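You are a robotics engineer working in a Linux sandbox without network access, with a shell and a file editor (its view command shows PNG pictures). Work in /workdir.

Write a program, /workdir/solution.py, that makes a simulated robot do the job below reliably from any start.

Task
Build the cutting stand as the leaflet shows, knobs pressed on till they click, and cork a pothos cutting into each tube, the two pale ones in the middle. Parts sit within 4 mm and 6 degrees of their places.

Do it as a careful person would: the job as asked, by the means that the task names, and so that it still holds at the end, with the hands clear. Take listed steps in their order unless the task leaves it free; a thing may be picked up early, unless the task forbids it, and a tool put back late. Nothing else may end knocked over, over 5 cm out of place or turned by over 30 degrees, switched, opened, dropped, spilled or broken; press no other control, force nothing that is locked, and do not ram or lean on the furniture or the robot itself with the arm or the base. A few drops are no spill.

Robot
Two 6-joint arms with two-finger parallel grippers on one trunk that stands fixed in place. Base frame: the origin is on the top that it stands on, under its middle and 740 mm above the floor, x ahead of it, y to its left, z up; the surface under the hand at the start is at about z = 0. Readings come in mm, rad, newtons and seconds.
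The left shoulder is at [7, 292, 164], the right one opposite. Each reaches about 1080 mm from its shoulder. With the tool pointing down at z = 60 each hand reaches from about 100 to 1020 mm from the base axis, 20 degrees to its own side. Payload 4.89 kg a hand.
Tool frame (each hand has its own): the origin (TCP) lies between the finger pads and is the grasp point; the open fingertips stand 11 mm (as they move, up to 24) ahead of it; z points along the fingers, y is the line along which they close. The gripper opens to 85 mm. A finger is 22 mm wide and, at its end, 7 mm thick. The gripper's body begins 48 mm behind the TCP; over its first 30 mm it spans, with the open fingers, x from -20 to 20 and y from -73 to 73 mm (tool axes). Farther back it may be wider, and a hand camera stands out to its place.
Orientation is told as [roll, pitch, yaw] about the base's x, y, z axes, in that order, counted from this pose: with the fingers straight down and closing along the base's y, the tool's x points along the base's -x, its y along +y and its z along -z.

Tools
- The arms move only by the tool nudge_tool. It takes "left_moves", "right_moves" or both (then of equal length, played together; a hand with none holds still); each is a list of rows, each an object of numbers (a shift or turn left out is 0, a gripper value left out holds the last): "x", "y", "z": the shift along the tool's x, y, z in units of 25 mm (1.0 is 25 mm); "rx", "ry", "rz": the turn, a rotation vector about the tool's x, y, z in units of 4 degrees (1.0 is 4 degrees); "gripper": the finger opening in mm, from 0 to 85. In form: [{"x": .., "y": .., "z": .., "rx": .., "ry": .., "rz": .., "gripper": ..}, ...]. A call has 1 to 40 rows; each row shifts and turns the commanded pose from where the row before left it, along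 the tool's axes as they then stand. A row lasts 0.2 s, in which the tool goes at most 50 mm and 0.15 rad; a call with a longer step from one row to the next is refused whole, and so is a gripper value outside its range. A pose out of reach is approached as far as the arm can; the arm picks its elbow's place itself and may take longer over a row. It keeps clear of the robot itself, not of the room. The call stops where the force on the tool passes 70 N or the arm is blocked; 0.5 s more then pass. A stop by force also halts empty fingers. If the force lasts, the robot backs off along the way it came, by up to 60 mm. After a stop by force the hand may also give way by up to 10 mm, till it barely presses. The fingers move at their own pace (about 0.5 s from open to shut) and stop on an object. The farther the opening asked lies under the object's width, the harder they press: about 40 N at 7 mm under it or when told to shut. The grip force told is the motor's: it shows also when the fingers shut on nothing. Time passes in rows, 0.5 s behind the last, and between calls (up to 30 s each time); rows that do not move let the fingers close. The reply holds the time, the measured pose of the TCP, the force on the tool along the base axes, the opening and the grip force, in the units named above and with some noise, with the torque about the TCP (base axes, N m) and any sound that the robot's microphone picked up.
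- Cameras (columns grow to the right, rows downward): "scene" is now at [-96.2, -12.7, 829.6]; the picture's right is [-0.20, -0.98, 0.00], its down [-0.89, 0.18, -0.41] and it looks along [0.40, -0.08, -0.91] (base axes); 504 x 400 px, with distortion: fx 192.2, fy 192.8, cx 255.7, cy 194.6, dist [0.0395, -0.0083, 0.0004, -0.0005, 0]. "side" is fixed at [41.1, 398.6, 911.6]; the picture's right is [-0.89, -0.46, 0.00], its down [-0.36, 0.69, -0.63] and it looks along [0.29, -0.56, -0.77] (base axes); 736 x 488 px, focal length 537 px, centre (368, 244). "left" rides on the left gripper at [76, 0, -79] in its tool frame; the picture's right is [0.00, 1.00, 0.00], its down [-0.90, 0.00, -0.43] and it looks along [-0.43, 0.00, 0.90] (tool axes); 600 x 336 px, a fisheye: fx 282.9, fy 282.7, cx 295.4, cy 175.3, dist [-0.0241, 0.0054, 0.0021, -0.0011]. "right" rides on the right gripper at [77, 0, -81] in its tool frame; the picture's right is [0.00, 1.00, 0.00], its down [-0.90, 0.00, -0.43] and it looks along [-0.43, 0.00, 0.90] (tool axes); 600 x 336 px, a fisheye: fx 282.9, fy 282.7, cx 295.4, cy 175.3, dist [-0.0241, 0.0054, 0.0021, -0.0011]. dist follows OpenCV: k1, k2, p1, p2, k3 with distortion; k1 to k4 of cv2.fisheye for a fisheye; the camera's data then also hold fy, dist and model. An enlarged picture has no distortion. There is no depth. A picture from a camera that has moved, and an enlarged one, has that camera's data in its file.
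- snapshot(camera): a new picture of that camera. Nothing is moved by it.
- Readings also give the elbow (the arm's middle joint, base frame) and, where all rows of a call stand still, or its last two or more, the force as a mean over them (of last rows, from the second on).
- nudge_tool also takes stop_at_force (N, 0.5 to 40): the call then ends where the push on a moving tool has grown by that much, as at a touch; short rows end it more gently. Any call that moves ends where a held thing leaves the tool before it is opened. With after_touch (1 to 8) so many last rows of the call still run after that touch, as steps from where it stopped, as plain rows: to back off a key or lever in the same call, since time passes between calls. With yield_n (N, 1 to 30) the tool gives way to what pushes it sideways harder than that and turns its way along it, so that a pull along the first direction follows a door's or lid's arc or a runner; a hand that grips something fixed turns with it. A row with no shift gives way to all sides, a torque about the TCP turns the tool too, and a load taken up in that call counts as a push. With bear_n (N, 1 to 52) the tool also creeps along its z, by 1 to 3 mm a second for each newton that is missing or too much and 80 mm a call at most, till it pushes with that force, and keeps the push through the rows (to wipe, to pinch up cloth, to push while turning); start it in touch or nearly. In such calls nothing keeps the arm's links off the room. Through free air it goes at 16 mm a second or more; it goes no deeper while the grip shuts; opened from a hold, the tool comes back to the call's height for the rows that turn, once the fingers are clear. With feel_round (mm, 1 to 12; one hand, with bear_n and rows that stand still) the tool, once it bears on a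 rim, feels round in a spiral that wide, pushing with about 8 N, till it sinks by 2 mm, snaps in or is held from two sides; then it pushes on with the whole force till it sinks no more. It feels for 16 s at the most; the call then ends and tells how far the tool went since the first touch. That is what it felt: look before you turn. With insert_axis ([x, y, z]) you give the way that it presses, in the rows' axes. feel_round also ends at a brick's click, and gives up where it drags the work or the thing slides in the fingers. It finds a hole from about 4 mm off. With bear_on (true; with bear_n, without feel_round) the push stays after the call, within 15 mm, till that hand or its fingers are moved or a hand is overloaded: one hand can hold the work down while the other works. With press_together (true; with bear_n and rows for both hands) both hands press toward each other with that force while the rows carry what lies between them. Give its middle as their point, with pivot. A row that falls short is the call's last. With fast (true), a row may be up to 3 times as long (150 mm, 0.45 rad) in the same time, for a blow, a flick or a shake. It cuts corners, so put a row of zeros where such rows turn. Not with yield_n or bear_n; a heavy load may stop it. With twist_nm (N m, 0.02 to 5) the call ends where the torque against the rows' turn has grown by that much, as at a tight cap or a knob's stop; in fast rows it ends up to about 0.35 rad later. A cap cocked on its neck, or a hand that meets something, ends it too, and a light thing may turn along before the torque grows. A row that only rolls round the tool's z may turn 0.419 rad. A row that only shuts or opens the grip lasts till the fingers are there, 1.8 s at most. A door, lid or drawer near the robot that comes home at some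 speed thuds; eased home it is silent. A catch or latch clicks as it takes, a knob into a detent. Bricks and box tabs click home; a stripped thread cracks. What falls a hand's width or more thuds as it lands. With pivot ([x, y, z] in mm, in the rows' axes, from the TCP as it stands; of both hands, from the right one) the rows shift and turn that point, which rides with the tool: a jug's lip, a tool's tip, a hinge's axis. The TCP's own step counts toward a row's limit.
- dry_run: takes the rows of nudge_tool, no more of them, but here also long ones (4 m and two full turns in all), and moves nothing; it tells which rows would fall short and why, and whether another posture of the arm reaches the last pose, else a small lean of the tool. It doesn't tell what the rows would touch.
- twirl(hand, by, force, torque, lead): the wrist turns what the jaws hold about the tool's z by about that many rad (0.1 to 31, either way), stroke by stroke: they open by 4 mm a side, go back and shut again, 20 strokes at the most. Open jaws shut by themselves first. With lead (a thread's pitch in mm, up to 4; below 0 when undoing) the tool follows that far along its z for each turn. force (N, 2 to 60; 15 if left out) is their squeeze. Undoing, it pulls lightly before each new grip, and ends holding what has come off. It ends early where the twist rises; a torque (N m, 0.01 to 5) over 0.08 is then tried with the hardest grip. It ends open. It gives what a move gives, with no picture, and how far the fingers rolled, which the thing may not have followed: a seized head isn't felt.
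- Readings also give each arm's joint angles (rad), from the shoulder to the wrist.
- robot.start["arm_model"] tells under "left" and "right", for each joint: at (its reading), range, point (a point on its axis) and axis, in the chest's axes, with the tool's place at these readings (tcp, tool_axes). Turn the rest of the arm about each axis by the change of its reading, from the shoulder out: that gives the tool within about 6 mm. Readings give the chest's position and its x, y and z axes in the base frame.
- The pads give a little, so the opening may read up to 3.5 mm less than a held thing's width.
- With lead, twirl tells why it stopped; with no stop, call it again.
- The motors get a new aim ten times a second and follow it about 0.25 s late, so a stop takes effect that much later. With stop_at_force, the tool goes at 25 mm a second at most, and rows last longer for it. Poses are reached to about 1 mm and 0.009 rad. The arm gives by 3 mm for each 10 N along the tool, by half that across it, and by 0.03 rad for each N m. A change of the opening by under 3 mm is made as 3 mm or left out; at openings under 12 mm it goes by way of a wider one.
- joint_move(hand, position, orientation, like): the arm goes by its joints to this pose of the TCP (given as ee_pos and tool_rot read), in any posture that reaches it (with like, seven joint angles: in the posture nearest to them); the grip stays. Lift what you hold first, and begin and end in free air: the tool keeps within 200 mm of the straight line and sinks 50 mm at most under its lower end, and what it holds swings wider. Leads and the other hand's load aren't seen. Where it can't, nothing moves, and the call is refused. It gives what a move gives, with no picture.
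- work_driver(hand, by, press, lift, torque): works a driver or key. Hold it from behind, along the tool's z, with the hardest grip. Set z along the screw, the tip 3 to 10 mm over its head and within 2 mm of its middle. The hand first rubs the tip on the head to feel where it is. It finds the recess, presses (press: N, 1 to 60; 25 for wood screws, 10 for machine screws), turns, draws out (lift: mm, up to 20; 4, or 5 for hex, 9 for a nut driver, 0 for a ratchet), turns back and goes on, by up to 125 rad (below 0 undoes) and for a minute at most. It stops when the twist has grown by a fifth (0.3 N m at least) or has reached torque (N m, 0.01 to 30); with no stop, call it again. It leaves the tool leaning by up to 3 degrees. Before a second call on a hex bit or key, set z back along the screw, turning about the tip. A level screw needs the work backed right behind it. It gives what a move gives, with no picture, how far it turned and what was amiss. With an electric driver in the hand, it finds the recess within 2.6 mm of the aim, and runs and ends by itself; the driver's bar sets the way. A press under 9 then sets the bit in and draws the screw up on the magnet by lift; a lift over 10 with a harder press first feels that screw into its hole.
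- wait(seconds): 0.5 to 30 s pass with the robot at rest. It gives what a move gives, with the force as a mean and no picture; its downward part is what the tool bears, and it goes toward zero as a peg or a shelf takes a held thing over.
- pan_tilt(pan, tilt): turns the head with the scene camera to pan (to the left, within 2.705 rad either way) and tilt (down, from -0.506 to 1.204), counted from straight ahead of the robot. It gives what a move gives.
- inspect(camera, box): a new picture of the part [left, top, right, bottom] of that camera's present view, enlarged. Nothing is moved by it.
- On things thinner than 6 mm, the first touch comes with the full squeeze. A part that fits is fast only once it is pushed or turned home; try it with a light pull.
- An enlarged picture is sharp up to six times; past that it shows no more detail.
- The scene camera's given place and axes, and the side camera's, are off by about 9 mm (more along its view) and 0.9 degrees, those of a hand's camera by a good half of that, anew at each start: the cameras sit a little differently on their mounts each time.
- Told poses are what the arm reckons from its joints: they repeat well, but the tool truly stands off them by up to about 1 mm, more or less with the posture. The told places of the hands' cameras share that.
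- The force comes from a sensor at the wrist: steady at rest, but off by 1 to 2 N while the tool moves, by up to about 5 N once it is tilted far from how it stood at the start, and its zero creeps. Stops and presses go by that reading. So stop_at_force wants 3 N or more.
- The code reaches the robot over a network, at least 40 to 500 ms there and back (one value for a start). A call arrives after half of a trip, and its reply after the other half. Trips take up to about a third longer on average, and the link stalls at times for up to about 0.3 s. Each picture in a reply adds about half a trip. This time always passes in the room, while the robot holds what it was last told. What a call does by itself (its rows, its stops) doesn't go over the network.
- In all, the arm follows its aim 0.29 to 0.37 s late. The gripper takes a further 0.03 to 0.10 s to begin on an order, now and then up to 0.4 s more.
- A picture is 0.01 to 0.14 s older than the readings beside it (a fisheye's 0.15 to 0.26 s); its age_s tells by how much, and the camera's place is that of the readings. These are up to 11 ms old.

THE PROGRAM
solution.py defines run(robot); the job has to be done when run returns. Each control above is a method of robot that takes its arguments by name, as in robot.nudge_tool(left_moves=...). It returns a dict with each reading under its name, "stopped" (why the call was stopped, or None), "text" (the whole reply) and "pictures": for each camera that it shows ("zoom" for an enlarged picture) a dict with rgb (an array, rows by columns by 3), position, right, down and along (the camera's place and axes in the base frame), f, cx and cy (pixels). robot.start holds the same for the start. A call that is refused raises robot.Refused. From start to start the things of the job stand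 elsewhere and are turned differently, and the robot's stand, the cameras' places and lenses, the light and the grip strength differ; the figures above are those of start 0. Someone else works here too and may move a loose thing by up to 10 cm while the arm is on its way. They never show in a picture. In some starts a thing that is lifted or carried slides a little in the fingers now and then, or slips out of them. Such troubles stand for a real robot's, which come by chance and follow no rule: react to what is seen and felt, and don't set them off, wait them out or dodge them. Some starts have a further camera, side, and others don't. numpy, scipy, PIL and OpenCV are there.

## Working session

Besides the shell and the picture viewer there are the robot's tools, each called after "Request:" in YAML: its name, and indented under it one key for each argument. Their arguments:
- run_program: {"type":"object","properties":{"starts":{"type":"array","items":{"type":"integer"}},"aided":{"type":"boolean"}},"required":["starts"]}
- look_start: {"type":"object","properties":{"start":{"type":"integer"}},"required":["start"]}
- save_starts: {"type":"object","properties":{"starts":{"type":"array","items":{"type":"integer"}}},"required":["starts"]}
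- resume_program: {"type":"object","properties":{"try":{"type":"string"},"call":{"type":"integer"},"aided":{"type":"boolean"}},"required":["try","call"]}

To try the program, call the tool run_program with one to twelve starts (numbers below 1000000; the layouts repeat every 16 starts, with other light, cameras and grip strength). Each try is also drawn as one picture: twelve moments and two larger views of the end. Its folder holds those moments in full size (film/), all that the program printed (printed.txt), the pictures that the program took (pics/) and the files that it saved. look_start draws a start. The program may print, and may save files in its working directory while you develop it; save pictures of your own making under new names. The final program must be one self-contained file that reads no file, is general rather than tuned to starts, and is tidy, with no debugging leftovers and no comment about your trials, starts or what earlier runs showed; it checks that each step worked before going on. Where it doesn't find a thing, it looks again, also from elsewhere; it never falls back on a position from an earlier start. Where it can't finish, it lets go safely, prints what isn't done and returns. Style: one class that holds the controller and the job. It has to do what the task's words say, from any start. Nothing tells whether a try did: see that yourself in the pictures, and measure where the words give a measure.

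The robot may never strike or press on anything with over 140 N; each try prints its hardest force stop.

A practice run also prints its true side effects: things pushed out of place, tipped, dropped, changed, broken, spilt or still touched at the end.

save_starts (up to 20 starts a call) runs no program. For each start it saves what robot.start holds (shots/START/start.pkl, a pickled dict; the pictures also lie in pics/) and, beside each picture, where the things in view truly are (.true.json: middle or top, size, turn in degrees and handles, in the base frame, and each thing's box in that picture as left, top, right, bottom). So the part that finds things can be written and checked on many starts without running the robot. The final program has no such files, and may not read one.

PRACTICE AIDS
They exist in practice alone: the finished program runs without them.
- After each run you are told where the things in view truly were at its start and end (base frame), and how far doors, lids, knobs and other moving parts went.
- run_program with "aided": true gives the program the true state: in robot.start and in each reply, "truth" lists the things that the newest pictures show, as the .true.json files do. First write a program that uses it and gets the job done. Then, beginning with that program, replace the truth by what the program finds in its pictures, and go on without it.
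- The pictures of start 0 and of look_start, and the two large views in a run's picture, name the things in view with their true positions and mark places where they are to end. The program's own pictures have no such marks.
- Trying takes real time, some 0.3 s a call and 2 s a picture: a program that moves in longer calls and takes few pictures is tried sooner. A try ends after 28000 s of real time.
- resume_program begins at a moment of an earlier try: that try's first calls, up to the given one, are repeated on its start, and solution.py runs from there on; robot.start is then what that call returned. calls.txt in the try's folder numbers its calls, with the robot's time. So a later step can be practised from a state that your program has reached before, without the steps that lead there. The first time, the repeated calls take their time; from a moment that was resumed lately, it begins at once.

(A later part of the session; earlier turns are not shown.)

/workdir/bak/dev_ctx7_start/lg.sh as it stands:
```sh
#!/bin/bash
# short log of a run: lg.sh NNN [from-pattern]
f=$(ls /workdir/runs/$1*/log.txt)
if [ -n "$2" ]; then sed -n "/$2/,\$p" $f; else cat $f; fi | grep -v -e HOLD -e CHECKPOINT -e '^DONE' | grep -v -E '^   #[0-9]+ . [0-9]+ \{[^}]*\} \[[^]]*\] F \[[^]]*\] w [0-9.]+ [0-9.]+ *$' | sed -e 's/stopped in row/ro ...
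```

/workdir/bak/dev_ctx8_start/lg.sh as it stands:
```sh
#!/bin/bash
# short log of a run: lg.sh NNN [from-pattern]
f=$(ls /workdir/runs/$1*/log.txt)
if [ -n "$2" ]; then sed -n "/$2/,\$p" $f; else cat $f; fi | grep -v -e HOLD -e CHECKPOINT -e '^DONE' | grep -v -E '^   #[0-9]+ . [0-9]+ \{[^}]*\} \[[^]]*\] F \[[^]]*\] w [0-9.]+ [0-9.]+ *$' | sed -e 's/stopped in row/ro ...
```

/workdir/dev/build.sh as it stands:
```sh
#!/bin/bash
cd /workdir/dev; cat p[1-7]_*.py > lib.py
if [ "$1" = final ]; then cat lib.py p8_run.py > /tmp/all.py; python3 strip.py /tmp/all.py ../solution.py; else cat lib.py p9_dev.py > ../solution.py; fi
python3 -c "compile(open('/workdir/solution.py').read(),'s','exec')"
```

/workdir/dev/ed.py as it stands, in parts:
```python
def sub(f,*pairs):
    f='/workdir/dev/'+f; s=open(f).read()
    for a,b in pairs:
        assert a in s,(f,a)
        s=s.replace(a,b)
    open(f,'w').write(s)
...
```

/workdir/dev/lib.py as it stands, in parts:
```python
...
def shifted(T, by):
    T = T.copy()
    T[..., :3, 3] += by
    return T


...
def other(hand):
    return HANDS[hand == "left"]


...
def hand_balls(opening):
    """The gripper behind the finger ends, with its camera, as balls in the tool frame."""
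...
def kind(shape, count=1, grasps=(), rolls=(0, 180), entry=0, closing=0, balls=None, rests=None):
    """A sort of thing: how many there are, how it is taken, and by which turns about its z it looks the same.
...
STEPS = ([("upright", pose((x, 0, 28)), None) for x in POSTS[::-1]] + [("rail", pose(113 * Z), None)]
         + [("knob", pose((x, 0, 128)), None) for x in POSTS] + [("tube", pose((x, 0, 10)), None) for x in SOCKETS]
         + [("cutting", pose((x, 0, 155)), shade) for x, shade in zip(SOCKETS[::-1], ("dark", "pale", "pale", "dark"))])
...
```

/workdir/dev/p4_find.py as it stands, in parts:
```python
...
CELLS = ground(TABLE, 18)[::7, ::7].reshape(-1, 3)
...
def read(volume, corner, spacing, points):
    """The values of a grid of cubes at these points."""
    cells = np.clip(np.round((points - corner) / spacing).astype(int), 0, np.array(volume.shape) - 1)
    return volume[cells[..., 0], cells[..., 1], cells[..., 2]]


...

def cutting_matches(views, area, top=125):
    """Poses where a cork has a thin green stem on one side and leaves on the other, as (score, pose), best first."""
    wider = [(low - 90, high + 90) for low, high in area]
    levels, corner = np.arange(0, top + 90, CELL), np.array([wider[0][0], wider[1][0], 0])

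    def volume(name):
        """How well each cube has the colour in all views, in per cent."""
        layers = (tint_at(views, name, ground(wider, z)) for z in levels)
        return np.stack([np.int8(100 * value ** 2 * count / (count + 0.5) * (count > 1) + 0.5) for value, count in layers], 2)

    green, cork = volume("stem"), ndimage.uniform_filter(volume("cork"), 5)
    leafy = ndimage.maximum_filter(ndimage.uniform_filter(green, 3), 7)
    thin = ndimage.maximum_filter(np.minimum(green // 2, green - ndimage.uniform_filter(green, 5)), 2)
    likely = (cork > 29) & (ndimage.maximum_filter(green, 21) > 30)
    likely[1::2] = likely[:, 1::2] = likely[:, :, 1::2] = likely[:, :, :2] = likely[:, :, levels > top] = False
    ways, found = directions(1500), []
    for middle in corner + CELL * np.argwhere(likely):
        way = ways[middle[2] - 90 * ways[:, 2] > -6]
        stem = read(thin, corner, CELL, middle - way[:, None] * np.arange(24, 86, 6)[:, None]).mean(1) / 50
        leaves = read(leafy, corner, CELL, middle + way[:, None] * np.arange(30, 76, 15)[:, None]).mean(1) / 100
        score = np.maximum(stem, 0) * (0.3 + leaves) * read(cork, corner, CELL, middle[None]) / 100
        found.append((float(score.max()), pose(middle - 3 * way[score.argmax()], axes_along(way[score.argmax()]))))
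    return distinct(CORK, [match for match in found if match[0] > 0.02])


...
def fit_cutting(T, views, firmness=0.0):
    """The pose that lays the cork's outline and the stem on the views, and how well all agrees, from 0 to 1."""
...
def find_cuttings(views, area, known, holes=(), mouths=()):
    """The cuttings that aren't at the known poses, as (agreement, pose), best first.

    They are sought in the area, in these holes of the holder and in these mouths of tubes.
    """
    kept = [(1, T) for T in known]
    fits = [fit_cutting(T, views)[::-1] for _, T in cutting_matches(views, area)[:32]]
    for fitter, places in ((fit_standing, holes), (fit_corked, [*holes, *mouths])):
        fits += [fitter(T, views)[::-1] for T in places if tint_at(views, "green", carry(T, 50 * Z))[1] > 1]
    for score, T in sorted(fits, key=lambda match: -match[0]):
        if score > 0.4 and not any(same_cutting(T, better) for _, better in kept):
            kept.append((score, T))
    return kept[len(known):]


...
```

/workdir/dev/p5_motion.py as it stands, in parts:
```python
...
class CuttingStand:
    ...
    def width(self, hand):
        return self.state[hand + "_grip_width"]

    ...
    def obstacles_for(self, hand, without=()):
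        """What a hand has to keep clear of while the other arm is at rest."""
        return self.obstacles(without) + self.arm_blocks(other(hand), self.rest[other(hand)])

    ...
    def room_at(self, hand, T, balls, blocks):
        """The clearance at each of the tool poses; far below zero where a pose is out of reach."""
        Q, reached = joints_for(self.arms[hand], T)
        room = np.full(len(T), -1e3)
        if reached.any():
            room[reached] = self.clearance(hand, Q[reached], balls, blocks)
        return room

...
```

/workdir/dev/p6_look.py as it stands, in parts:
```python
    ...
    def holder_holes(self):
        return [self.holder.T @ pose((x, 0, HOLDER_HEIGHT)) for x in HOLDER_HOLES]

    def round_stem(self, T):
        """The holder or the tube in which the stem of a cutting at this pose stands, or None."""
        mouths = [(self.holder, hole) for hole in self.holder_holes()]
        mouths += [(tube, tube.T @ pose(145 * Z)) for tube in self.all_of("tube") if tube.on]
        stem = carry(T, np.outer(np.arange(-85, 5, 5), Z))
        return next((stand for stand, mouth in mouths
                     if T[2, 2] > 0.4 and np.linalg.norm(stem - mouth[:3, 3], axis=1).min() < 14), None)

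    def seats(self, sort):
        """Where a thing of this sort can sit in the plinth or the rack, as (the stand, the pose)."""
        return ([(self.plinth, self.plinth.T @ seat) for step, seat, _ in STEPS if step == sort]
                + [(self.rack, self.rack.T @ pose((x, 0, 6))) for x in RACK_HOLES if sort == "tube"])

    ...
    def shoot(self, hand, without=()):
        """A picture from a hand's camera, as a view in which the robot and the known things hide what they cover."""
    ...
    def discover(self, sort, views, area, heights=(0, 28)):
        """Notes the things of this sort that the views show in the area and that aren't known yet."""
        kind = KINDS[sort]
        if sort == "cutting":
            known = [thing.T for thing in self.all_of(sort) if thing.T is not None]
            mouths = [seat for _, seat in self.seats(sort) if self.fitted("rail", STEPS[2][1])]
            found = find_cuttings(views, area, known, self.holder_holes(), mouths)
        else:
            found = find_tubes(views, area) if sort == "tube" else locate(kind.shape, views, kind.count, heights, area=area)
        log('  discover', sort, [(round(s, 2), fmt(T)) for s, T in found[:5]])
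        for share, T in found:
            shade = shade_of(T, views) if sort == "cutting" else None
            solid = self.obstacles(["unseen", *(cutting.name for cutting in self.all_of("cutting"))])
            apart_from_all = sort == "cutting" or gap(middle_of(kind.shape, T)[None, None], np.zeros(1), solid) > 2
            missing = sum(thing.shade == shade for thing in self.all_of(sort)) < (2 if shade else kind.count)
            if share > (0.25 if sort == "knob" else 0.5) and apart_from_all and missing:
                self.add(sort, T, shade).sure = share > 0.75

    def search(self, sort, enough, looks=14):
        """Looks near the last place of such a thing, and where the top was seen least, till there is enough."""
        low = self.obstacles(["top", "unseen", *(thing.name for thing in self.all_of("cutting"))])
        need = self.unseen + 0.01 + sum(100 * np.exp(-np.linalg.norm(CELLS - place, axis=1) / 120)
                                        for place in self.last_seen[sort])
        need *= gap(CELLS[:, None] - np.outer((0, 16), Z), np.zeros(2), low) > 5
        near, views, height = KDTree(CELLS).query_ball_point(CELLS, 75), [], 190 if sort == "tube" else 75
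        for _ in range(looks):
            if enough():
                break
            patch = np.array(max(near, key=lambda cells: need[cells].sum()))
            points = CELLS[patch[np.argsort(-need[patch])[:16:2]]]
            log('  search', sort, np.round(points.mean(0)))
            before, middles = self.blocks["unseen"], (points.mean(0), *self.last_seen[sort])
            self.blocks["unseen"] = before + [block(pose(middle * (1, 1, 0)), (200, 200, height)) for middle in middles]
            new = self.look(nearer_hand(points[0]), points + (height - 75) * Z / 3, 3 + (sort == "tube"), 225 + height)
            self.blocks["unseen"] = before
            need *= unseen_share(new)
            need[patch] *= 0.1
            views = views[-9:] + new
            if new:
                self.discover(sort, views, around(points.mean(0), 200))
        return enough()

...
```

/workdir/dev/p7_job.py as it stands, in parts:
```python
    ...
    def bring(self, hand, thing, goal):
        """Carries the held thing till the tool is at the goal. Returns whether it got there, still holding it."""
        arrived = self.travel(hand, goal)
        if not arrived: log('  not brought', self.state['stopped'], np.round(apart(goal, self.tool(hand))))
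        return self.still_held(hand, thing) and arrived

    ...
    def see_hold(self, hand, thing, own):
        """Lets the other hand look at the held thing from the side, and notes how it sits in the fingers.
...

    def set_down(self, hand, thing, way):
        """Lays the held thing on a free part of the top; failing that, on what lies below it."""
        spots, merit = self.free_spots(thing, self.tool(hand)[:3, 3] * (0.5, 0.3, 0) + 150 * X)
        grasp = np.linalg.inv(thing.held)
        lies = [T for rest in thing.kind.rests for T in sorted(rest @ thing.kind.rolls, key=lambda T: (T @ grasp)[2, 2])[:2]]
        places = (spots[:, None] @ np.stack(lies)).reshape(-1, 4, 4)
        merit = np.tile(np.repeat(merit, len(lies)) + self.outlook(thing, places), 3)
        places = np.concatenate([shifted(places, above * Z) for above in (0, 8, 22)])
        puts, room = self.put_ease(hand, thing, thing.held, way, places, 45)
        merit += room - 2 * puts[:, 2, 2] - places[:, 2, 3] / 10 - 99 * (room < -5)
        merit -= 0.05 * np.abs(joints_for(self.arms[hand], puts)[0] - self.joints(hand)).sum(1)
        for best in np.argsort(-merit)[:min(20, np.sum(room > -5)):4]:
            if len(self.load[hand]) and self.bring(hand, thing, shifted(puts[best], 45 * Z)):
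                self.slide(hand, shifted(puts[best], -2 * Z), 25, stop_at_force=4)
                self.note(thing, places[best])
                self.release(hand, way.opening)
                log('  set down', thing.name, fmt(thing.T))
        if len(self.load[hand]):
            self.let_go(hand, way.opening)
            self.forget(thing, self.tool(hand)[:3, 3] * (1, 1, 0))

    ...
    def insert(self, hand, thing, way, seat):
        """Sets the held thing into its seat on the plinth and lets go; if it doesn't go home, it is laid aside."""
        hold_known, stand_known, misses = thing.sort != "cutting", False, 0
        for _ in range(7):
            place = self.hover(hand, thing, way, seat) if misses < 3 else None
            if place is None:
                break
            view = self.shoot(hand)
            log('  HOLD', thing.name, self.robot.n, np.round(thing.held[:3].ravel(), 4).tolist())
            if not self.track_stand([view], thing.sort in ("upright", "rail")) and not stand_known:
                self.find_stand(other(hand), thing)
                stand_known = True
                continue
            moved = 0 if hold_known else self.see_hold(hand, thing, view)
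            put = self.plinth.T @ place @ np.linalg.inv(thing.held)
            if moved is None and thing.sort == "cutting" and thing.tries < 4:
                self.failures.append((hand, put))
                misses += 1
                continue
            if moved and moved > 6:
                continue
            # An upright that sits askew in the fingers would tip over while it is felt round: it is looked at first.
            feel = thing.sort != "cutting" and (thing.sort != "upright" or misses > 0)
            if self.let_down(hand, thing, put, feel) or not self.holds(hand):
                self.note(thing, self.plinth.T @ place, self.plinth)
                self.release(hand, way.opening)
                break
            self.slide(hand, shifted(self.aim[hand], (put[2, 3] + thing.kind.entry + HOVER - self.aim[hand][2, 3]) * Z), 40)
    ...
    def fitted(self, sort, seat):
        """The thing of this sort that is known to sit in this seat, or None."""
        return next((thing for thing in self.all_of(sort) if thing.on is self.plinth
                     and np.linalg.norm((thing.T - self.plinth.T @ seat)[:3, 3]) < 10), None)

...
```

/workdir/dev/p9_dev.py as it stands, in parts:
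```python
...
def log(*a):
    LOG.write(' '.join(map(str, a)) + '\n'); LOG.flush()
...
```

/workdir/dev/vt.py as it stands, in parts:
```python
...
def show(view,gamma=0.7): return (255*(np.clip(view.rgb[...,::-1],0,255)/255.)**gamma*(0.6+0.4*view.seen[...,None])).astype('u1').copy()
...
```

```bash
cd /workdir && cat dev/p3_parts.py dev/p9_dev.py; cat dev/chk.sh dev/lg.sh dev/ed.py
```

```text
# ---------------------------------------------------------------- the parts

def stencil(solids, z, bores=()):
    """Points (x, y, z, weight) that count for the solids' plan, and against a band round it and the bores in it."""
    low = np.vstack(solids).min(0)[:2] - 12
    size = np.ceil(np.vstack(solids).max(0)[:2] + 12 - low).astype(int)
    plan = np.zeros(size[::-1], np.uint8)
    for solid in solids:
        cv2.fillConvexPoly(plan, cv2.convexHull(np.round(solid[:, :2] - low).astype(np.int32)), 1)
    for x, diameter in bores:
        cv2.circle(plan, tuple(np.round((x, 0) - low).astype(int)), int(diameter / 2), 0, -1)
    inside = np.exp(-ndimage.distance_transform_edt(plan) / 15) * plan
    outside = (ndimage.distance_transform_edt(1 - plan) < 10) * (1 - plan)
    weight = (inside / inside.sum() - outside / outside.sum())
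    rows, columns = np.nonzero(weight)
    return np.column_stack([columns + low[0], rows + low[1], z + 0 * rows, weight[rows, columns]])


def board(colour, length, width, heights, bores, slots=()):
    """A level board with holes in a row. Its x runs along it; z = 0 is the top that it stands on."""
    solids, top = [brick((-length / 2, length / 2), (-width / 2, width / 2), heights)], heights[1]
    edges = [oblong(0, 0, length, width, top)] + [bore(x, 0, diameter, top) for x, diameter in bores]
    edges += [oblong(x, 0, 12.4, 26.4, top, hole=True) for x in slots]
    return SimpleNamespace(tint=colour, solids=solids, edges=np.vstack(edges),
                           rests=[SimpleNamespace(pose=np.eye(4), period=180, probe=stencil(solids, top, bores))])


def loose(colour, solids, rests):
    """A small part, with the ways it can lie: (turn, height of its origin, degrees after which it looks the same)."""
    ways = []
    for axes, height, period in rests:
        T = pose(height * Z, axes)
        lying = [carry(T, solid) for solid in solids]
        ways.append(SimpleNamespace(pose=T, period=period, probe=stencil(lying, 0.7 * np.vstack(lying)[:, 2].max())))
    return SimpleNamespace(tint=colour, solids=solids, rests=ways)


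def boxes(shape, T):
    """The shape's solids as obstacles."""
    blocks = []
    for solid in shape.solids:
        half = np.ptp(solid, axis=0) / 2
        rounding = 0.7 * half.min() * (len(solid) > 8)
        blocks.append(block(T @ pose(solid.min(0) + half), half - rounding, rounding))
    return blocks


SOCKETS = (-99.0, -33.0, 33.0, 99.0)
POSTS = (-155.0, 155.0)
RACK_HOLES = (-84.0, -28.0, 28.0, 84.0)
HOLDER_HOLES, HOLDER_HEIGHT = (-108.0, -36.0, 36.0, 108.0), 102

PLINTH = board("walnut", 360, 90, (0, 28), [(x, 26.3) for x in SOCKETS], POSTS)
RAIL = board("walnut", 350, 46, (0, 15), [(x, 26.8) for x in SOCKETS] + [(x, 11.1) for x in POSTS])
RACK = loose("pine", [brick((-115, 115), (-35, 35), (0, 42))], [(np.eye(3), 0, 180)])
HOLDER = loose("pine", [brick((-150, 150), (-22, 22), (90, 102)), brick((-150, 150), (-35, 35), (0, 8)),
                        brick((-150, -138), (-22, 22), (8, 90)), brick((138, 150), (-22, 22), (8, 90))],
               [(np.eye(3), 0, 180)])

# An upright's origin is the middle of the shoulder round its tenon; z runs to the pin.
UPRIGHT = loose("beech", [brick((-9, 9), (-18, 18), (0, 85)), brick((-5.8, 5.8), (-12.8, 12.8), (-16, 0)),
                          lathe((85, 5), (107, 5), (111, 3.5))],
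                [(turn(Y, 90), 9, 360), (turn(X, 90), 18, 360)])
# A knob's origin is the mouth of its bore.
KNOB = loose("brass", [lathe((0, 10), (14, 11.4), (23, 10))], [(np.eye(3), 0, 1)])
TUBE = SimpleNamespace(tint="glaze", solids=[lathe((0, 6.5), (2, 10.5), (7, 12.5), (145, 12.5))])
SQUARE_END = SimpleNamespace(solids=[lathe((0, 12.5), (145, 12.5))])
# A cutting's origin is the underside of its cork's head; z runs to the leaves.
CORK = SimpleNamespace(tint="cork", solids=[lathe((0, 13.5), (15.5, 13.5)), lathe((0, 9.2), (-7.5, 9.2), (-13.5, 7.5))])
HEAD = SimpleNamespace(tint="cork", solids=CORK.solids[:1])

# The leaflet leans back on its stand. Its origin is the middle of the sheet's foot; x runs level to the back.
LEAFLET_SLOPE = np.array([np.sin(np.radians(30)), 0, np.cos(np.radians(30))])
LEAFLET = SimpleNamespace(tint="paper", rests=[SimpleNamespace(pose=np.eye(4), period=360, probe=np.array(
    [(x, y, 0, np.sign(x) / 280) for x in (-8, -4, 4, 8) for y in range(-207, 210, 6)]
    + [(*(z / LEAFLET_SLOPE[2] * LEAFLET_SLOPE + x * X + s * (210 - y) * Y), np.sign(y) / 60)
       for z in (20, 50, 80) for x in range(-6, 7, 3) for s in (-1, 1) for y in (-8, 5)]))])


def leaflet_blocks(T):
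    sheet = pose(153 * LEAFLET_SLOPE - 3 * X, axes_along(LEAFLET_SLOPE))
    return [block(T @ sheet, (1, 210, 153), 4), block(T @ pose((170, 0, 132)), (20, 60, 132)),
            block(T @ pose(95 * X), (95, 210, 4))]


def other_kit_blocks(T):
    """A second leaflet, and the parts of its kit, which lie before it and to its left."""
    return leaflet_blocks(T) + [block(T @ pose((-165, 150, 0)), (170, 330, 22)), block(T @ pose((-150, 300, 0)), (150, 200, 130))]


def grasp_set(width, rolls, tilt, point, past, cost, far_camera=0.0, spares=(11, 4.5)):
    """Ways to take a part across this width, each from all the rolls about the part's z.

    The tool leans by tilt from the part's -z and its fingertips end so far past the point. Having the camera on
    the part's upper side costs far_camera, and opening the fingers by little costs something too.
    """
    toward, ways = turn(Y, -tilt) @ -Z, []
    for side, spare in itertools.product((1, -1), spares):
        G = pose(point + (past - fingertip(width)) * toward, np.column_stack([np.cross(side * Y, toward), side * Y, toward]))
        ways.append(SimpleNamespace(poses=np.stack([flat_pose(0, 0, 0, roll) @ G for roll in rolls]), width=width,
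                                    opening=width + 2 * spare, cost=cost + far_camera * (side < 0) + 0.3 * (spare < 8),
                                    seats=True))
    return ways


def for_moving(ways):
    """The same ways, marked as serving only to lay the part elsewhere."""
    return [SimpleNamespace(**{**vars(way), "seats": False}) for way in ways]


def round_grasps(width, top):
    """Ways to take the last 18 mm of a round part."""
    options = ((0, 13, 0), (20, 9.5, 0.2), (40, 7.5, 0.5), (60, 7, 0.8), (75, 8, 0.9), (90, 9.5, 1))
    return [way for tilt, past, cost in options for way in grasp_set(width, ALL_ROUND, tilt, (top - 5) * Z, past, cost, 0.2)]


def end_grasps(length):
    """Ways to take a short round part by its two ends."""
    ways = grasp_set(length, [0], 0, 0 * Z, 7, 1.3)
    for way in ways:
        way.poses = np.stack([pose(length / 2 * Z, turn(Z, roll) @ turn(X, 90)) @ way.poses[0] for roll in ALL_ROUND])
    return for_moving(ways)


def pushes(opening):
    """The way in which nearly shut fingers come down behind the origin, to push it along x; each pose has its cost."""
    slants, poses, costs = [(0, 0), *itertools.product((20, 38, 55), range(0, 360, 90))], [], []
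    for (lean, heading), yaw, back, under in itertools.product(slants, range(0, 360, 90), (16, 22, 29, 38, 52), (8.5, 3)):
        T = pose(-back * X, turn(Z, heading) @ turn(Y, lean) @ turn(Z, yaw) @ FINGERS_DOWN) @ pose(-fingertip(opening) * Z)
        poses.append(shifted(T, -(under + lowest(T[None], pad_balls(opening))) * Z))
        costs.append(back / 50 + 0.3 * (under < 5))
    return SimpleNamespace(poses=np.stack(poses), cost=np.array(costs), width=opening, opening=opening)


def filling(solids):
    """Balls that fill the solids."""
    balls = []
    for solid in solids:
        low, high = solid.min(0), solid.max(0)
        radius = (high - low).min() / 2
        rows = [np.linspace(a + radius, b - radius, int(np.ceil((b - a) / radius / 2 - 0.01))) for a, b in zip(low, high)]
        balls += [(*centre, radius) for centre in itertools.product(*rows)]
    return np.array(balls)


def cutting_blocks(T):
    """Cork, plug, stem, stalks and leaves; a cutting that lies has its widest leaves spread level."""
    rods = ((6, 9.5, 13.5), (-6, -4, 9.2), (-86, -13, 2.5), (16, 40, 5), (60, 73, 23 + 9 * ramp(T[2, 2], 0.3, 0.6)))
    return [rod(carry(T, a * Z), carry(T, b * Z), radius) for a, b, radius in rods]


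def kind(shape, count=1, grasps=(), rolls=(0, 180), entry=0, closing=0, balls=None, rests=None):
    """A sort of thing: how many there are, how it is taken, and by which turns about its z it looks the same.

    entry is how deep it goes into its seat; the fingers close on it to so far under its width.
    """
    return SimpleNamespace(shape=shape, count=count, grasps=grasps, entry=entry, closing=closing,
                           rolls=np.stack([flat_pose(0, 0, 0, roll) for roll in rolls]),
                           rests=rests or [rest.pose for rest in shape.rests],
                           balls=filling(shape.solids) if balls is None else np.array(balls, float))


ALL_ROUND = range(0, 360, 15)
UPRIGHT_GRASPS = [
    way for tilt, cost in ((50, 0.2), (60, 0), (72, 0), (90, 0.1)) for height, extra in ((52, 0), (66, 0.1))
    for width, rolls, half in ((36, (0, 180), 9), (18, (90, 270), 14))
    for way in grasp_set(width, rolls, tilt, height * Z, half - 2.5 - 11 * np.cos(np.radians(tilt)), cost + extra, 0.6)]
UPRIGHT_GRASPS += for_moving([
    way for tilt, tenon, pin in ((70, -17.5, 101), (90, -13.5, 101), (110, -14, 104)) for width, rolls, height, half in (
        (36, (0, 180), 14, 9), (18, (90, 270), 14, 14), (25.6, (0, 180), tenon, 9), (10, ALL_ROUND, pin, 9))
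    for way in grasp_set(width, rolls, tilt, height * Z, half - 2.5 - 11 * abs(np.cos(np.radians(tilt))),
                         0.8 + 0.3 * (half < 10))])
TUBE_GRASPS = round_grasps(25, 145) + for_moving([
    way for tilt, past in ((65, 5), (90, 9), (115, 5)) for height in (16, 55, 95)
    for way in grasp_set(25, ALL_ROUND, tilt, height * Z, past, 1.3)])
RAIL_GRASPS = [
    way for tilt in (0, 15, 30) for x in (0, -16, 16, -66, 66)
    for way in grasp_set(46, (0, 180), tilt, (x, 0, 2.5 + 11 * np.sin(np.radians(tilt))), 0, tilt / 60 + abs(x) / 80)]
HOLDER_GRASPS = [
    way for tilt in (0, 25) for x in (0, -72, 72, -132, 132)
    for way in grasp_set(44, (0, 180), tilt, (x, 0, 88 + 11 * np.sin(np.radians(tilt))), 0, tilt / 60 + abs(x) / 200)]
KNOB_GRASPS = round_grasps(24, 24) + end_grasps(23) + [
    way for tilt, height, past, cost in ((60, 16, 5, 1.1), (45, 16, 3.5, 1.2), (135, 7, 3.5, 1.5))
    for way in grasp_set(24, ALL_ROUND, tilt, height * Z, past, cost)]
CUTTING_GRASPS = [
    way for tilt, cost in ((55, 0.5), (62, 0.1), (68, 0), (78, 0), (90, 0.1), (105, 0.6), (120, 0.7), (135, 0.8), (150, 0.9))
    for past, shallow in ((10.5, 0), (8, 0.1), (4.5, 0.8))
    for way in grasp_set(27, ALL_ROUND, tilt, 8 * Z, past, cost + shallow, 0.5)]
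# Where a cork's head rests on a board, the fingers take it higher up.
CUTTING_GRASPS += [way for tilt, height, past, cost in ((90, 12.7, 9, 0.5), (80, 14, 8, 0.7), (68, 14.5, 6.5, 0.9))
                   for way in grasp_set(27, ALL_ROUND, tilt, height * Z, past, cost, 0.3)]
PUSHES = pushes(3)
COLUMN = np.array([(0, 0, 0, 22), (0, 0, 45, 40), (0, 0, 90, 65), (0, 0, 170, 60)], float)  # a hand from above, at any turn
CUTTING_BALLS = [(0, 0, 7.5, 13.5), (0, 0, -6, 9), (0, 0, 26, 6), (0, 0, 48, 16), (0, 0, 68, 23),
                 *((0, 0, z, 2.5) for z in range(-86, -15, 7))]

KINDS = {
    "plinth": kind(PLINTH), "rack": kind(RACK),
    "holder": kind(HOLDER, 1, HOLDER_GRASPS, closing=5, balls=[
        (x, y, z, 5) for x in range(-145, 146, 29) for y, z in ((-30, 5), (30, 5), (-17, 97), (17, 97))]
        + [(x, y, z, 5) for x in (-145, 145) for y in (-17, 0, 17) for z in (5, 30, 60)]),
    "upright": kind(UPRIGHT, 2, UPRIGHT_GRASPS, entry=16, closing=8),
    "rail": kind(RAIL, 1, RAIL_GRASPS, entry=26, closing=8),
    "knob": kind(KNOB, 2, KNOB_GRASPS, ALL_ROUND, entry=11, closing=8, rests=[np.eye(4), pose(12 * Z, turn(Y, 90))]),
    "tube": kind(TUBE, 4, TUBE_GRASPS, ALL_ROUND, entry=118, closing=5, rests=[pose(12.5 * Z, turn(Y, 90))]),
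    "cutting": kind(CORK, 4, CUTTING_GRASPS, ALL_ROUND, entry=88, balls=CUTTING_BALLS,
                    rests=[pose(17 * Z, turn(Y, 83)), pose(48 * Z, turn(Y, 112))]),
}

# The leaflet's steps: the sort of part, its seat on the plinth and, of a cutting, its shade.
STEPS = ([("upright", pose((x, 0, 28)), None) for x in POSTS[::-1]] + [("rail", pose(113 * Z), None)]
         + [("knob", pose((x, 0, 128)), None) for x in POSTS] + [("tube", pose((x, 0, 10)), None) for x in SOCKETS]
         + [("cutting", pose((x, 0, 155)), shade) for x, shade in zip(SOCKETS[::-1], ("dark", "pale", "pale", "dark"))])


# ---------------------------------------------------------------- DEV ONLY
import pickle, sys, time, os, json, traceback
LOG = None
def log(*a):
    LOG.write(' '.join(map(str, a)) + '\n'); LOG.flush()
def fmt(T):
    if T is None: return 'None'
    return '(%.1f %.1f %.1f|z %.2f %.2f %.2f|yaw %.1f)' % (*T[:3, 3], *T[:3, 2], yaw_of(T))
class Rec:
    chaos = None
    def __init__(s, robot, n0):
        s.r, s.n, s.start, s.Refused, s.out = robot, n0, robot.start, robot.Refused, open('replies.pkl', 'wb')
    def __getattr__(s, name):
        def call(**k):
            if name == 'nudge_tool' and s.chaos: s.chaos(k)
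            rep = getattr(s.r, name)(**k); s.n += 1
            pickle.dump((s.n, name, k, rep), s.out); s.out.flush()
            if name == 'nudge_tool':
                h = 'left' if 'left_moves' in k else 'right'
                o = {a: b for a, b in k.items() if 'moves' not in a}
                if o or rep['stopped'] or 'sound' in rep['text'] or 'click' in rep['text'] or 'gripper' in k[h + '_moves'][0] and len(k[h + '_moves']) == 1:
                    extra = [l for l in rep['text'].split('\n') if not l.startswith(('left_', 'right_', 'time_s', 'chest', 'head pan')) and 'joints allow' not in l]
                    log(f'   #{s.n}', h[0], len(k[h + '_moves']), o, rep[h + '_ee_pos'], 'F', rep[h + '_wrist_force'], 'w', rep[h + '_grip_width'], rep[h + '_finger_force'], ' / '.join(extra).replace("the force on the tool changed by as much as was asked; the commanded pose now lies on the row's line, as far along as the tool got", 'FORCE')[:330])
            return rep
        return call
def save_views(views, tag):
    pickle.dump([SimpleNamespace(**{**v.__dict__, 'maps': {}}) for v in views], open(f'views_{tag}.pkl', 'wb'))
def load_views(path):
    V = pickle.load(open(path, 'rb'))
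    for v in V: v.rgb = v.rgb if v.rgb.dtype == np.uint8 else np.uint8(np.clip(v.rgb.astype('f4') * v.eye.cast + 0.5, 0, 255))
    return V
def listing(job):
    for t in job.things:
        if t.sort != 'tube': log('  *', t.name, t.shade or '', fmt(t.T), t.on.name if t.on else '')
def checkpoint(job, tag):
    pickle.dump((job.robot.n, {k: (next(v) if k == 'numbers' else v) for k, v in job.__dict__.items() if k != 'robot' and not callable(v)}), open(f'ck_{tag}.pkl', 'wb'))
    log('CHECKPOINT', tag, 'call', job.robot.n, 't', job.state['time_s'])
def restore(path, robot):
    n, d = pickle.load(open(path, 'rb'))
    job = CuttingStand.__new__(CuttingStand); job.__dict__.update(d); job.robot = robot(n)
    job.__dict__.setdefault('bumps', {h: [] for h in HANDS}); job.__dict__.setdefault('lost', []); job.__dict__.setdefault('holder_shift', np.zeros(3))
    job.last_seen = {k: v if isinstance(v := job.last_seen.get(k, []), list) else [v] for k in KINDS}
    job.blocks.setdefault('guard', guard_blocks(job.arms.values()))
    job.numbers = itertools.count(job.numbers)
    for t in job.things: t.kind = KINDS[t.sort]
    return job
def run(robot):
    global LOG
    LOG = open('log.txt', 'w'); t0 = time.time()
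    env = dict(globals()); env['robot'] = robot
    try:
        exec(compile(open('/workdir/dev/script.py').read(), 'script', 'exec'), env)
    except Exception:
        log(traceback.format_exc()); print(traceback.format_exc()[-900:])
    import resource; log('real', round(time.time() - t0), 'cpu', round(time.process_time()), 'peakMB', resource.getrusage(resource.RUSAGE_SELF).ru_maxrss // 1024)
def chaos(job, todo):
    # todo: {sort: [fraction of the travel at which the fingers open for a moment, or None, ...]}
    def hook(k):
        h = 'left' if 'left_moves' in k else 'right'; rows = k[h + '_moves']
        held = [t for t in job.things if t.T is None]
        if len(k) == 1 and len(rows) > 7 and len(job.load[h]) and held and todo.get(held[0].sort):
            f = todo[held[0].sort].pop(0)
            if f is not None:
                i = int(f * (len(rows) - 5)); log('  CHAOS', held[0].name, i, len(rows))
                rows[i]['gripper'] = job.width(h) + 12; rows[i + 4]['gripper'] = job.opening[h]
    job.robot.chaos = hook
def go_on(job, done):
    # runs work() from a checkpoint after so many steps
    job.take_stock = lambda: None
    if done >= 0: job.clear_parts = lambda: None
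    left = [max(done, 0)]; install = job.install
    def skip(*step):
        left[0] -= 1
        return left[0] >= 0 or install(*step)
    job.install = skip
    job.work()
#!/bin/bash
# one-line health of each start of a run: chk.sh NNN
for r in /workdir/runs/$1_*; do f=$r/log.txt; echo "== $(basename $r) leant $(grep -c leant $f) bump $(grep -c BUMP $f) forget $(grep -c FORGET $f) slip $(grep -c SLIP $f) aside $(grep -c ASIDE $f) rake $(grep -c RAKE $f) shove $(grep -c SHOVE $f) graspfail $(grep -c 'grasp failed' $f) noway $(grep -c -E 'no way|not brought|no put' $f) search $(grep -c '  search' $f) reach $(grep -c '  reach' $f) thud $(grep -c thud $f) $(tail -1 $f)"; grep leant $f | cut -c1-200 | head -3; grep 'left to go' $f | awk '{printf "%s ", $4}'; echo; cat $r/printed.txt; done
#!/bin/bash
# short log of a run: lg.sh NNN[_startS] [from-pattern]; env W = width, ALL=1 keeps the calls and small checks
f=/workdir/runs/$1/log.txt; [ -f $f ] || f=$(ls /workdir/runs/$1*/log.txt | head -1)
if [ -n "$2" ]; then sed -n "/$2/,\$p" $f; else cat $f; fi | grep -v -e HOLD -e CHECKPOINT -e '^DONE' | grep -v -E '^   #[0-9]+ . [0-9]+ \{[^}]*\} \[[^]]*\] F \[[^]]*\] w [0-9.]+ [0-9.]+ *$' | sed -E 's/stopped in row/row/; s/the commanded pose is now the measured one//; s/\|yaw [-0-9.]+//g; s/np.float(64|32)//g; s/ +/ /g; s/cutting /c/g' | if [ -n "$ALL" ]; then cat; else grep -v -E '^ #.*(FORCE|snap)|^ #[0-9]+ . [0-9]+ \{.stop_at_force|track|left to go|touch|pressed|in place|bore|^ knob \[|corked|follow rack|reach (tube|knob)|STEP [2-8]$'; fi | cut -c1-${W:-170}
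def sub(f,*pairs):
    f='/workdir/dev/'+f; s=open(f).read()
    for a,b in pairs:
        assert a in s,(f,a)
        s=s.replace(a,b)
    open(f,'w').write(s)
def between(f,a,b,new):
    f='/workdir/dev/'+f; s=open(f).read(); i=s.index(a); j=s.index(b,i) if b else len(s)
    open(f,'w').write(s[:i]+new+s[j:])
```

```bash
cd /workdir && W=200 dev/lg.sh 067_start135 'STEP 10' | head -120
```

```text
STEP 10
 examine c12 (117.0 -134.1 13.8|z -0.69 0.72 0.10) 0.89 [7.3 1.8]
 reach c12 right w 27 49 tilt 68 (108.9 -125.7 27.4|z 0.19 -0.20 -0.96) score 3.42 [ 0. 0. 60.]
 see hold 3 0.66 [ 0.9 0.9 -0.4 0. 24.1 -0. ] [(0.04, 2), (0.02, 14), (0.16, 14), (0.01, 28), (0.66, 24), (0.03, 44), (0.14, 44), (0.07, 60), (0.11, 60), (0.05, 78), (0.03, 78)]
 no put
 set down c12 (180.0 10.0 17.0|z 0.00 0.99 0.12)
 examine c12 (184.9 12.7 14.0|z 0.04 0.99 0.10) 0.88 [6.4 2.7]
 reach c12 right w 27 49 tilt 62 (185.5 25.7 27.1|z -0.02 -0.38 -0.93) score 3.67 [ 0. 0. 60.]
 see hold 3 0.84 [ 0.4 0.4 -0.8 0.1 1.9 -0.2] [(0.84, 2), (0.79, 4), (0.82, 8), (0.01, 28), (0.02, 28), (0.01, 44), (0.05, 44), (0.08, 60), (0.12, 60), (0.04, 78), (0.08, 78)]
 bias [-0.8 0.7 -0.5]
 heights [(0.57, 0), (0.61, 1), (0.0, 13)]
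 seated c12 1 0.84 [0.5 0.2 0.3 0. 0. 0. ]
STEP 11
 heights [(0.63, -1), (0.14, 7), (0.16, 13)]
 examine c15 (408.4 -230.6 100.5|z 0.00 0.00 1.00) 0.85 [ 1.7 174.9]
 reach c15 right w 27 49 tilt 68 (415.2 -216.0 123.0|z -0.39 -0.84 -0.37) score 1.61 [ 0. 0. 106.]
 see hold 3 0.83 [ 0.1 -0.2 -0.1 0.1 0.6 -0.2] [(0.83, 1), (0.28, 10), (0.52, 9), (0.01, 28), (0.02, 28), (0.02, 44), (0.03, 44), (0.01, 60), (0.14, 60), (0.01, 78), (0.08, 78)]
 bias [ 0.8 -0.7 -0. ]
 heights [(0.6, 1), (0.56, 1), (0.0, 13)]
 seated c15 1 0.85 [0.3 0.9 0.7 0. 0. 0. ]
STEP 12
 examine c27 (445.3 100.1 13.9|z -0.03 0.99 0.14) 0.88 [5.7 2.2]
 reach c27 left w 27 49 tilt 62 (444.8 112.5 27.5|z 0.01 -0.34 -0.94) score 3.44 [ 0. 0. 60.]
 see hold 1 0.74 [ 0. -0. -0. 0. 0. -0.] [(0.74, 0), (0.69, 14), (0.66, 14), (0.57, 28), (0.68, 28), (0.44, 44), (0.69, 44), (0.53, 60), (0.38, 60), (0.33, 78), (0.11, 78)]
 bias [-0.5 -0.7 -0.9]
 heights [(0.25, 2), (0.14, 3), (0.0, 13)]
 seated c27 1 0.28 [-3.9 0.1 2.5 0. 0. 0. ]
 heights [(0.15, 2), (0.08, 3), (0.0, 14)]
 seated c27 3 0.09 [-3.9 0.1 2.5 0. 0. 0. ]
 heights [(0.1, -1), (0.16, 6), (0.12, 14)]
 examine c27 (340.3 -79.6 168.8|z 0.00 0.00 1.00) 0.22 [13.9 86.6]
 FORGET c27 [339. -80. 155.]
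 heights [(0.0, -1), (0.0, 6), (0.0, 13)]
 heights [(0.0, -2), (0.0, 6), (0.0, 13)]
 heights [(0.16, -3), (0.0, 6), (0.0, 13)]
 heights [(0.82, 1), (0.6, 2), (0.07, 12)]
 heights [(0.7, 1), (0.71, 1), (0.16, 11)]
 heights [(0.12, 0), (0.15, 7), (0.17, 14)]
 discover c[]
 search c[412. 111. 18.]
 discover c[]
 search c[239. -84. 18.]
 discover c[]
 search c[339. 347. 18.]
 heights [(0.0, 0), (-1.0, 6), (-1.0, 13)]
 discover c[]
 search c[586. 297. 18.]
 heights [(0.0, 0), (-1.0, 6), (-1.0, 13)]
 discover c[]
 search c[ 630. -236. 18.]
 discover c[]
 search c[ 294. -356. 18.]
 heights [(0.1, 1), (0.13, 8), (0.11, 12)]
 heights [(0.07, -1), (0.09, 8), (0.07, 12)]
 heights [(0.05, 1), (0.17, 8), (0.12, 13)]
 discover c[]
 search c[412. 111. 18.]
 discover c[]
 search c[ 239. -104. 18.]
 heights [(0.07, 2), (0.08, 7), (0.1, 14)]
 heights [(0.17, 1), (0.2, 7), (0.18, 13)]
 heights [(0.0, 0), (0.0, 6), (0.0, 13)]
 heights [(0.0, 0), (0.07, 8), (0.1, 13)]
 discover c[]
 search c[326. 344. 18.]
 heights [(0.06, 2), (0.08, 7), (0.1, 14)]
 heights [(0.17, 1), (0.2, 7), (0.17, 13)]
 heights [(0.0, 0), (0.0, 6), (0.0, 13)]
 heights [(0.0, 0), (0.07, 8), (0.1, 13)]
 discover c[]
 search c[570. 302. 18.]
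 heights [(0.06, 2), (0.08, 7), (0.1, 14)]
 heights [(0.17, 1), (0.2, 7), (0.17, 13)]
 heights [(0.0, 0), (0.0, 6), (0.0, 13)]
 heights [(0.0, 0), (0.07, 8), (0.1, 13)]
 discover c[]
 search c[ 599. -257. 18.]
 heights [(0.07, 2), (0.08, 7), (0.1, 14)]
 heights [(0.17, 1), (0.19, 7), (0.18, 13)]
 discover c[]
 search c[ 307. -401. 18.]
 heights [(0.06, 1), (0.15, 8), (0.11, 13)]
 discover c[]
 search c[-58. 27. 18.]
 discover c[]
 search c[ 320. -188. 18.]
 heights [(0.08, 1), (0.08, 7), (0.08, 16)]
 heights [(0.06, 1), (0.05, 9), (0.09, 13)]
 heights [(0.07, 0), (0.13, 8), (0.12, 12)]
 discover c[]
 search c[-55. 491. 18.]
 heights [(0.08, 1), (0.08, 7), (0.08, 16)]
 heights [(0.06, 1), (0.05, 9), (0.09, 13)]
 heights [(0.08, 0), (0.11, 8), (0.11, 12)]
 discover c[]
 search c[242. 239. 18.]
 heights [(0.07, 0), (0.06, 7), (0.08, 15)]
 heights [(0.04, 1), (0.02, 10), (0.08, 14)]
 heights [(0.07, 0), (0.11, 8), (0.11, 12)]
 discover c[]
 search c[ -73. -375. 18.]
 heights [(0.07, 0), (0.06, 7), (0.08, 15)]
 heights [(0.04, 1), (0.02, 10), (0.08, 14)]
 heights [(0.07, 0), (0.11, 8), (0.11, 12)]
 discover c[]
 search c[683. 342. 18.]
 discover c[]
 search c[439. 224. 18.]
 discover c[]
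 search c[ -2. -538. 18.]
 discover c[]
 heights [(0.69, 0), (0.62, 2), (0.34, 10)]
 seated c14 3 0.81 [ 0.9 -0.8 0.5 0. 0. 0. ]
 heights [(0.44, 1), (0.44, 2), (0.18, 11)]
 seated c12 3 0.65 [ 1.4 -0.6 0.7 0. 0. 0. ]
 heights [(0.4, 1), (0.37, 2), (0.12, 12)]
 seated c15 3 0.65 [0.2 0.6 0.8 0. 0. 0. ]
 search c[412. 111. 18.]
 discover c[]
 search c[ 239. -104. 18.]
```

```bash
cd /workdir && mkdir -p bak/dev_ctx16a && cp dev/p[1-9]_*.py bak/dev_ctx16a/ && cat > /tmp/e.py <<'EOF'
exec(open('/workdir/dev/ed.py').read())
sub('p4_find.py',
('def cutting_matches(views, area, top=125):', 'def cutting_matches(views, area, top):'),
('''    They are sought in the area, in these holes of the holder and in these mouths of tubes.
    """
    kept = [(1, T) for T in known]
    fits = [fit_cutting(T, views)[::-1] for _, T in cutting_matches(views, area)[:32]]
''', '''    They are sought in the area, in these holes of the holder, and in and over these mouths of tubes.
    """
    kept, top = [(1, T) for T in known], max([125] + [T[2, 3] + 75 for T in mouths])
    fits = [fit_cutting(T, views)[::-1] for _, T in cutting_matches(views, area, top)[:32]]
'''))
sub('p6_look.py',
('''    def round_stem(self, T):''', '''    def tube_mouths(self):
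        """Where the corks belong, once the stand is built."""
        return [seat for _, seat in self.seats("cutting") if self.fitted(*STEPS[2][:2])]

    def round_stem(self, T):'''),
('''            mouths = [seat for _, seat in self.seats(sort) if self.fitted("rail", STEPS[2][1])]
            found = find_cuttings(views, area, known, self.holder_holes(), mouths)
''', '''            found = find_cuttings(views, area, known, self.holder_holes(), self.tube_mouths())
'''),
('''        for _ in range(looks):
            if enough():
                break
            patch = np.array(max(near, key=lambda cells: need[cells].sum()))
            points = CELLS[patch[np.argsort(-need[patch])[:16:2]]]
''', '''        for turns in range(looks):
            if enough():
                break
            patch = np.array(max(near, key=lambda cells: need[cells].sum()))
            points = CELLS[patch[np.argsort(-need[patch])[:16:2]]]
            if turns == 2 and sort == "cutting" and self.tube_mouths():
                patch, points = [], np.stack(self.tube_mouths())[:, :3, 3]
'''),
('''        """Looks near the last place of such a thing, and where the top was seen least, till there is enough."""''',
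 '''        """Looks near the last place of such a thing, on the stand and where the top was seen least, till there is enough."""'''))
sub('p7_job.py',
('''    def set_down(self, hand, thing, way):''', '''    def show(self, hand, thing):
        """Holds the thing high over the stand, toward the other hand, which looks at it. Returns whether its hold is seen."""
        puts = shifted(self.plinth.T, 340 * Z) @ thing.kind.rolls @ np.linalg.inv(thing.held)
        room = self.room_at(hand, puts, hand_balls(self.width(hand)), self.obstacles_for(hand))
        best = np.argmax(np.minimum(room, 25) / 10 + puts[:, 1, 2] * np.sign(self.arms[other(hand)].base[1]))
        log('  SHOW', round(room[best]))
        return self.bring(hand, thing, puts[best]) and self.see_hold(hand, thing, self.shoot(hand)) is not None

    def set_down(self, hand, thing, way):'''),
('''        for _ in range(7):
            place = self.hover''', '''        for _ in range(9):
            place = self.hover'''),
('''            if moved is None and thing.sort == "cutting" and thing.tries < 4:
                self.failures.append((hand, put))
                misses += 1
                continue
''', '''            if moved is None and thing.sort == "cutting":
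                hold_known = self.show(hand, thing) or thing.tries > 5
                misses += not hold_known
                continue
'''))
EOF
python /tmp/e.py && dev/build.sh && cat dev/simall.sh && sed -n 1,140p dev/sim.py
```

```text
#!/bin/bash
# runs the kinematic sim on the given layouts, two at a time
cd /workdir; printf '%s\n' "$@" | xargs -P 2 -n 1 python3 dev/sim.py 2>&1 | tee /tmp/simall.txt
# kinematic simulation of the whole job with perfect perception: python3 dev/sim.py LAYOUT... ; exec it with NOMAIN=1 for world()
exec(open('/workdir/dev/off.py').read())
from fake import Fake
WORLDS=pickle.load(open('/workdir/dev/worlds.pkl','rb'))
class KFake(Fake):
    n=0
    def nudge_tool(s,**k):
        st=Fake.nudge_tool(s,**k); st['stopped']=None; st['text']=''; s.n+=1
        if 'stop_at_force' in k and s.touch: st['stopped']=None
        return st
    touch=False
class Sim(CuttingStand):
    grab=None
    def shoot(s,*a,**k): return None
    def in_place(s,*a): return True
    def follow(s,*a): pass
    def track_stand(s,*a): return True
    def see_hold(s,*a): return 0
    def hold_agrees(s,*a): return True
    def seated(s,*a): return True
    def check_cuttings(s,steps): return [x for x in steps if not s.fitted(*x[:2])]
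    def take_stock(s): pass
    def search(s,sort,enough,looks=0): return enough()
    def examine(s,hand,thing): s.examined=thing; return True
    def reach_for(s,thing,plan): s.grab=plan.way.width; return CuttingStand.reach_for(s,thing,plan)
    def squeezes(s,hand): return s.width(hand)<s.grab-1
    def grip(s,hand,opening):
        CuttingStand.grip(s,hand,max(opening,s.grab-2))
    def let_down(s,hand,thing,put,feel):
        s.park(other(hand)); s.slide(hand,put); return True
def world(s,cls=None):
    job=(cls or Sim)(KFake(s)); w=WORLDS[s]; job.blocks.update(w['blocks']); job.blocks['unseen']=[]
    for sort,T,shade in w['things']:
        t=job.add(sort,T,shade) if sort not in ('holder','rack','plinth') or not setattr(job,sort,job.add(sort,T)) and False else None
    return job
def checkpoint(*a): pass
def listing(*a): pass
if 'NOMAIN' not in globals():
    import io,contextlib
    for s in map(int,sys.argv[1:]):
        t0=time.time(); LOG=open(f'/tmp/sim{s}.txt','w'); job=world(s); out=io.StringIO()
        with contextlib.redirect_stdout(out): job.work()
        L=open(f'/tmp/sim{s}.txt').read()
        print(s,'%.0fs'%(time.time()-t0),'aside',L.count('ASIDE'),'rake',L.count('RAKE'),'shove',L.count('SHOVE'),'noway',L.count('no way'),'notbrought',L.count('not brought'),'noput',L.count('no put'),'|',out.getvalue().replace('Not done: the ','').replace(" mm from the plinth's middle.\n",'; ')[:150],flush=True)
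```

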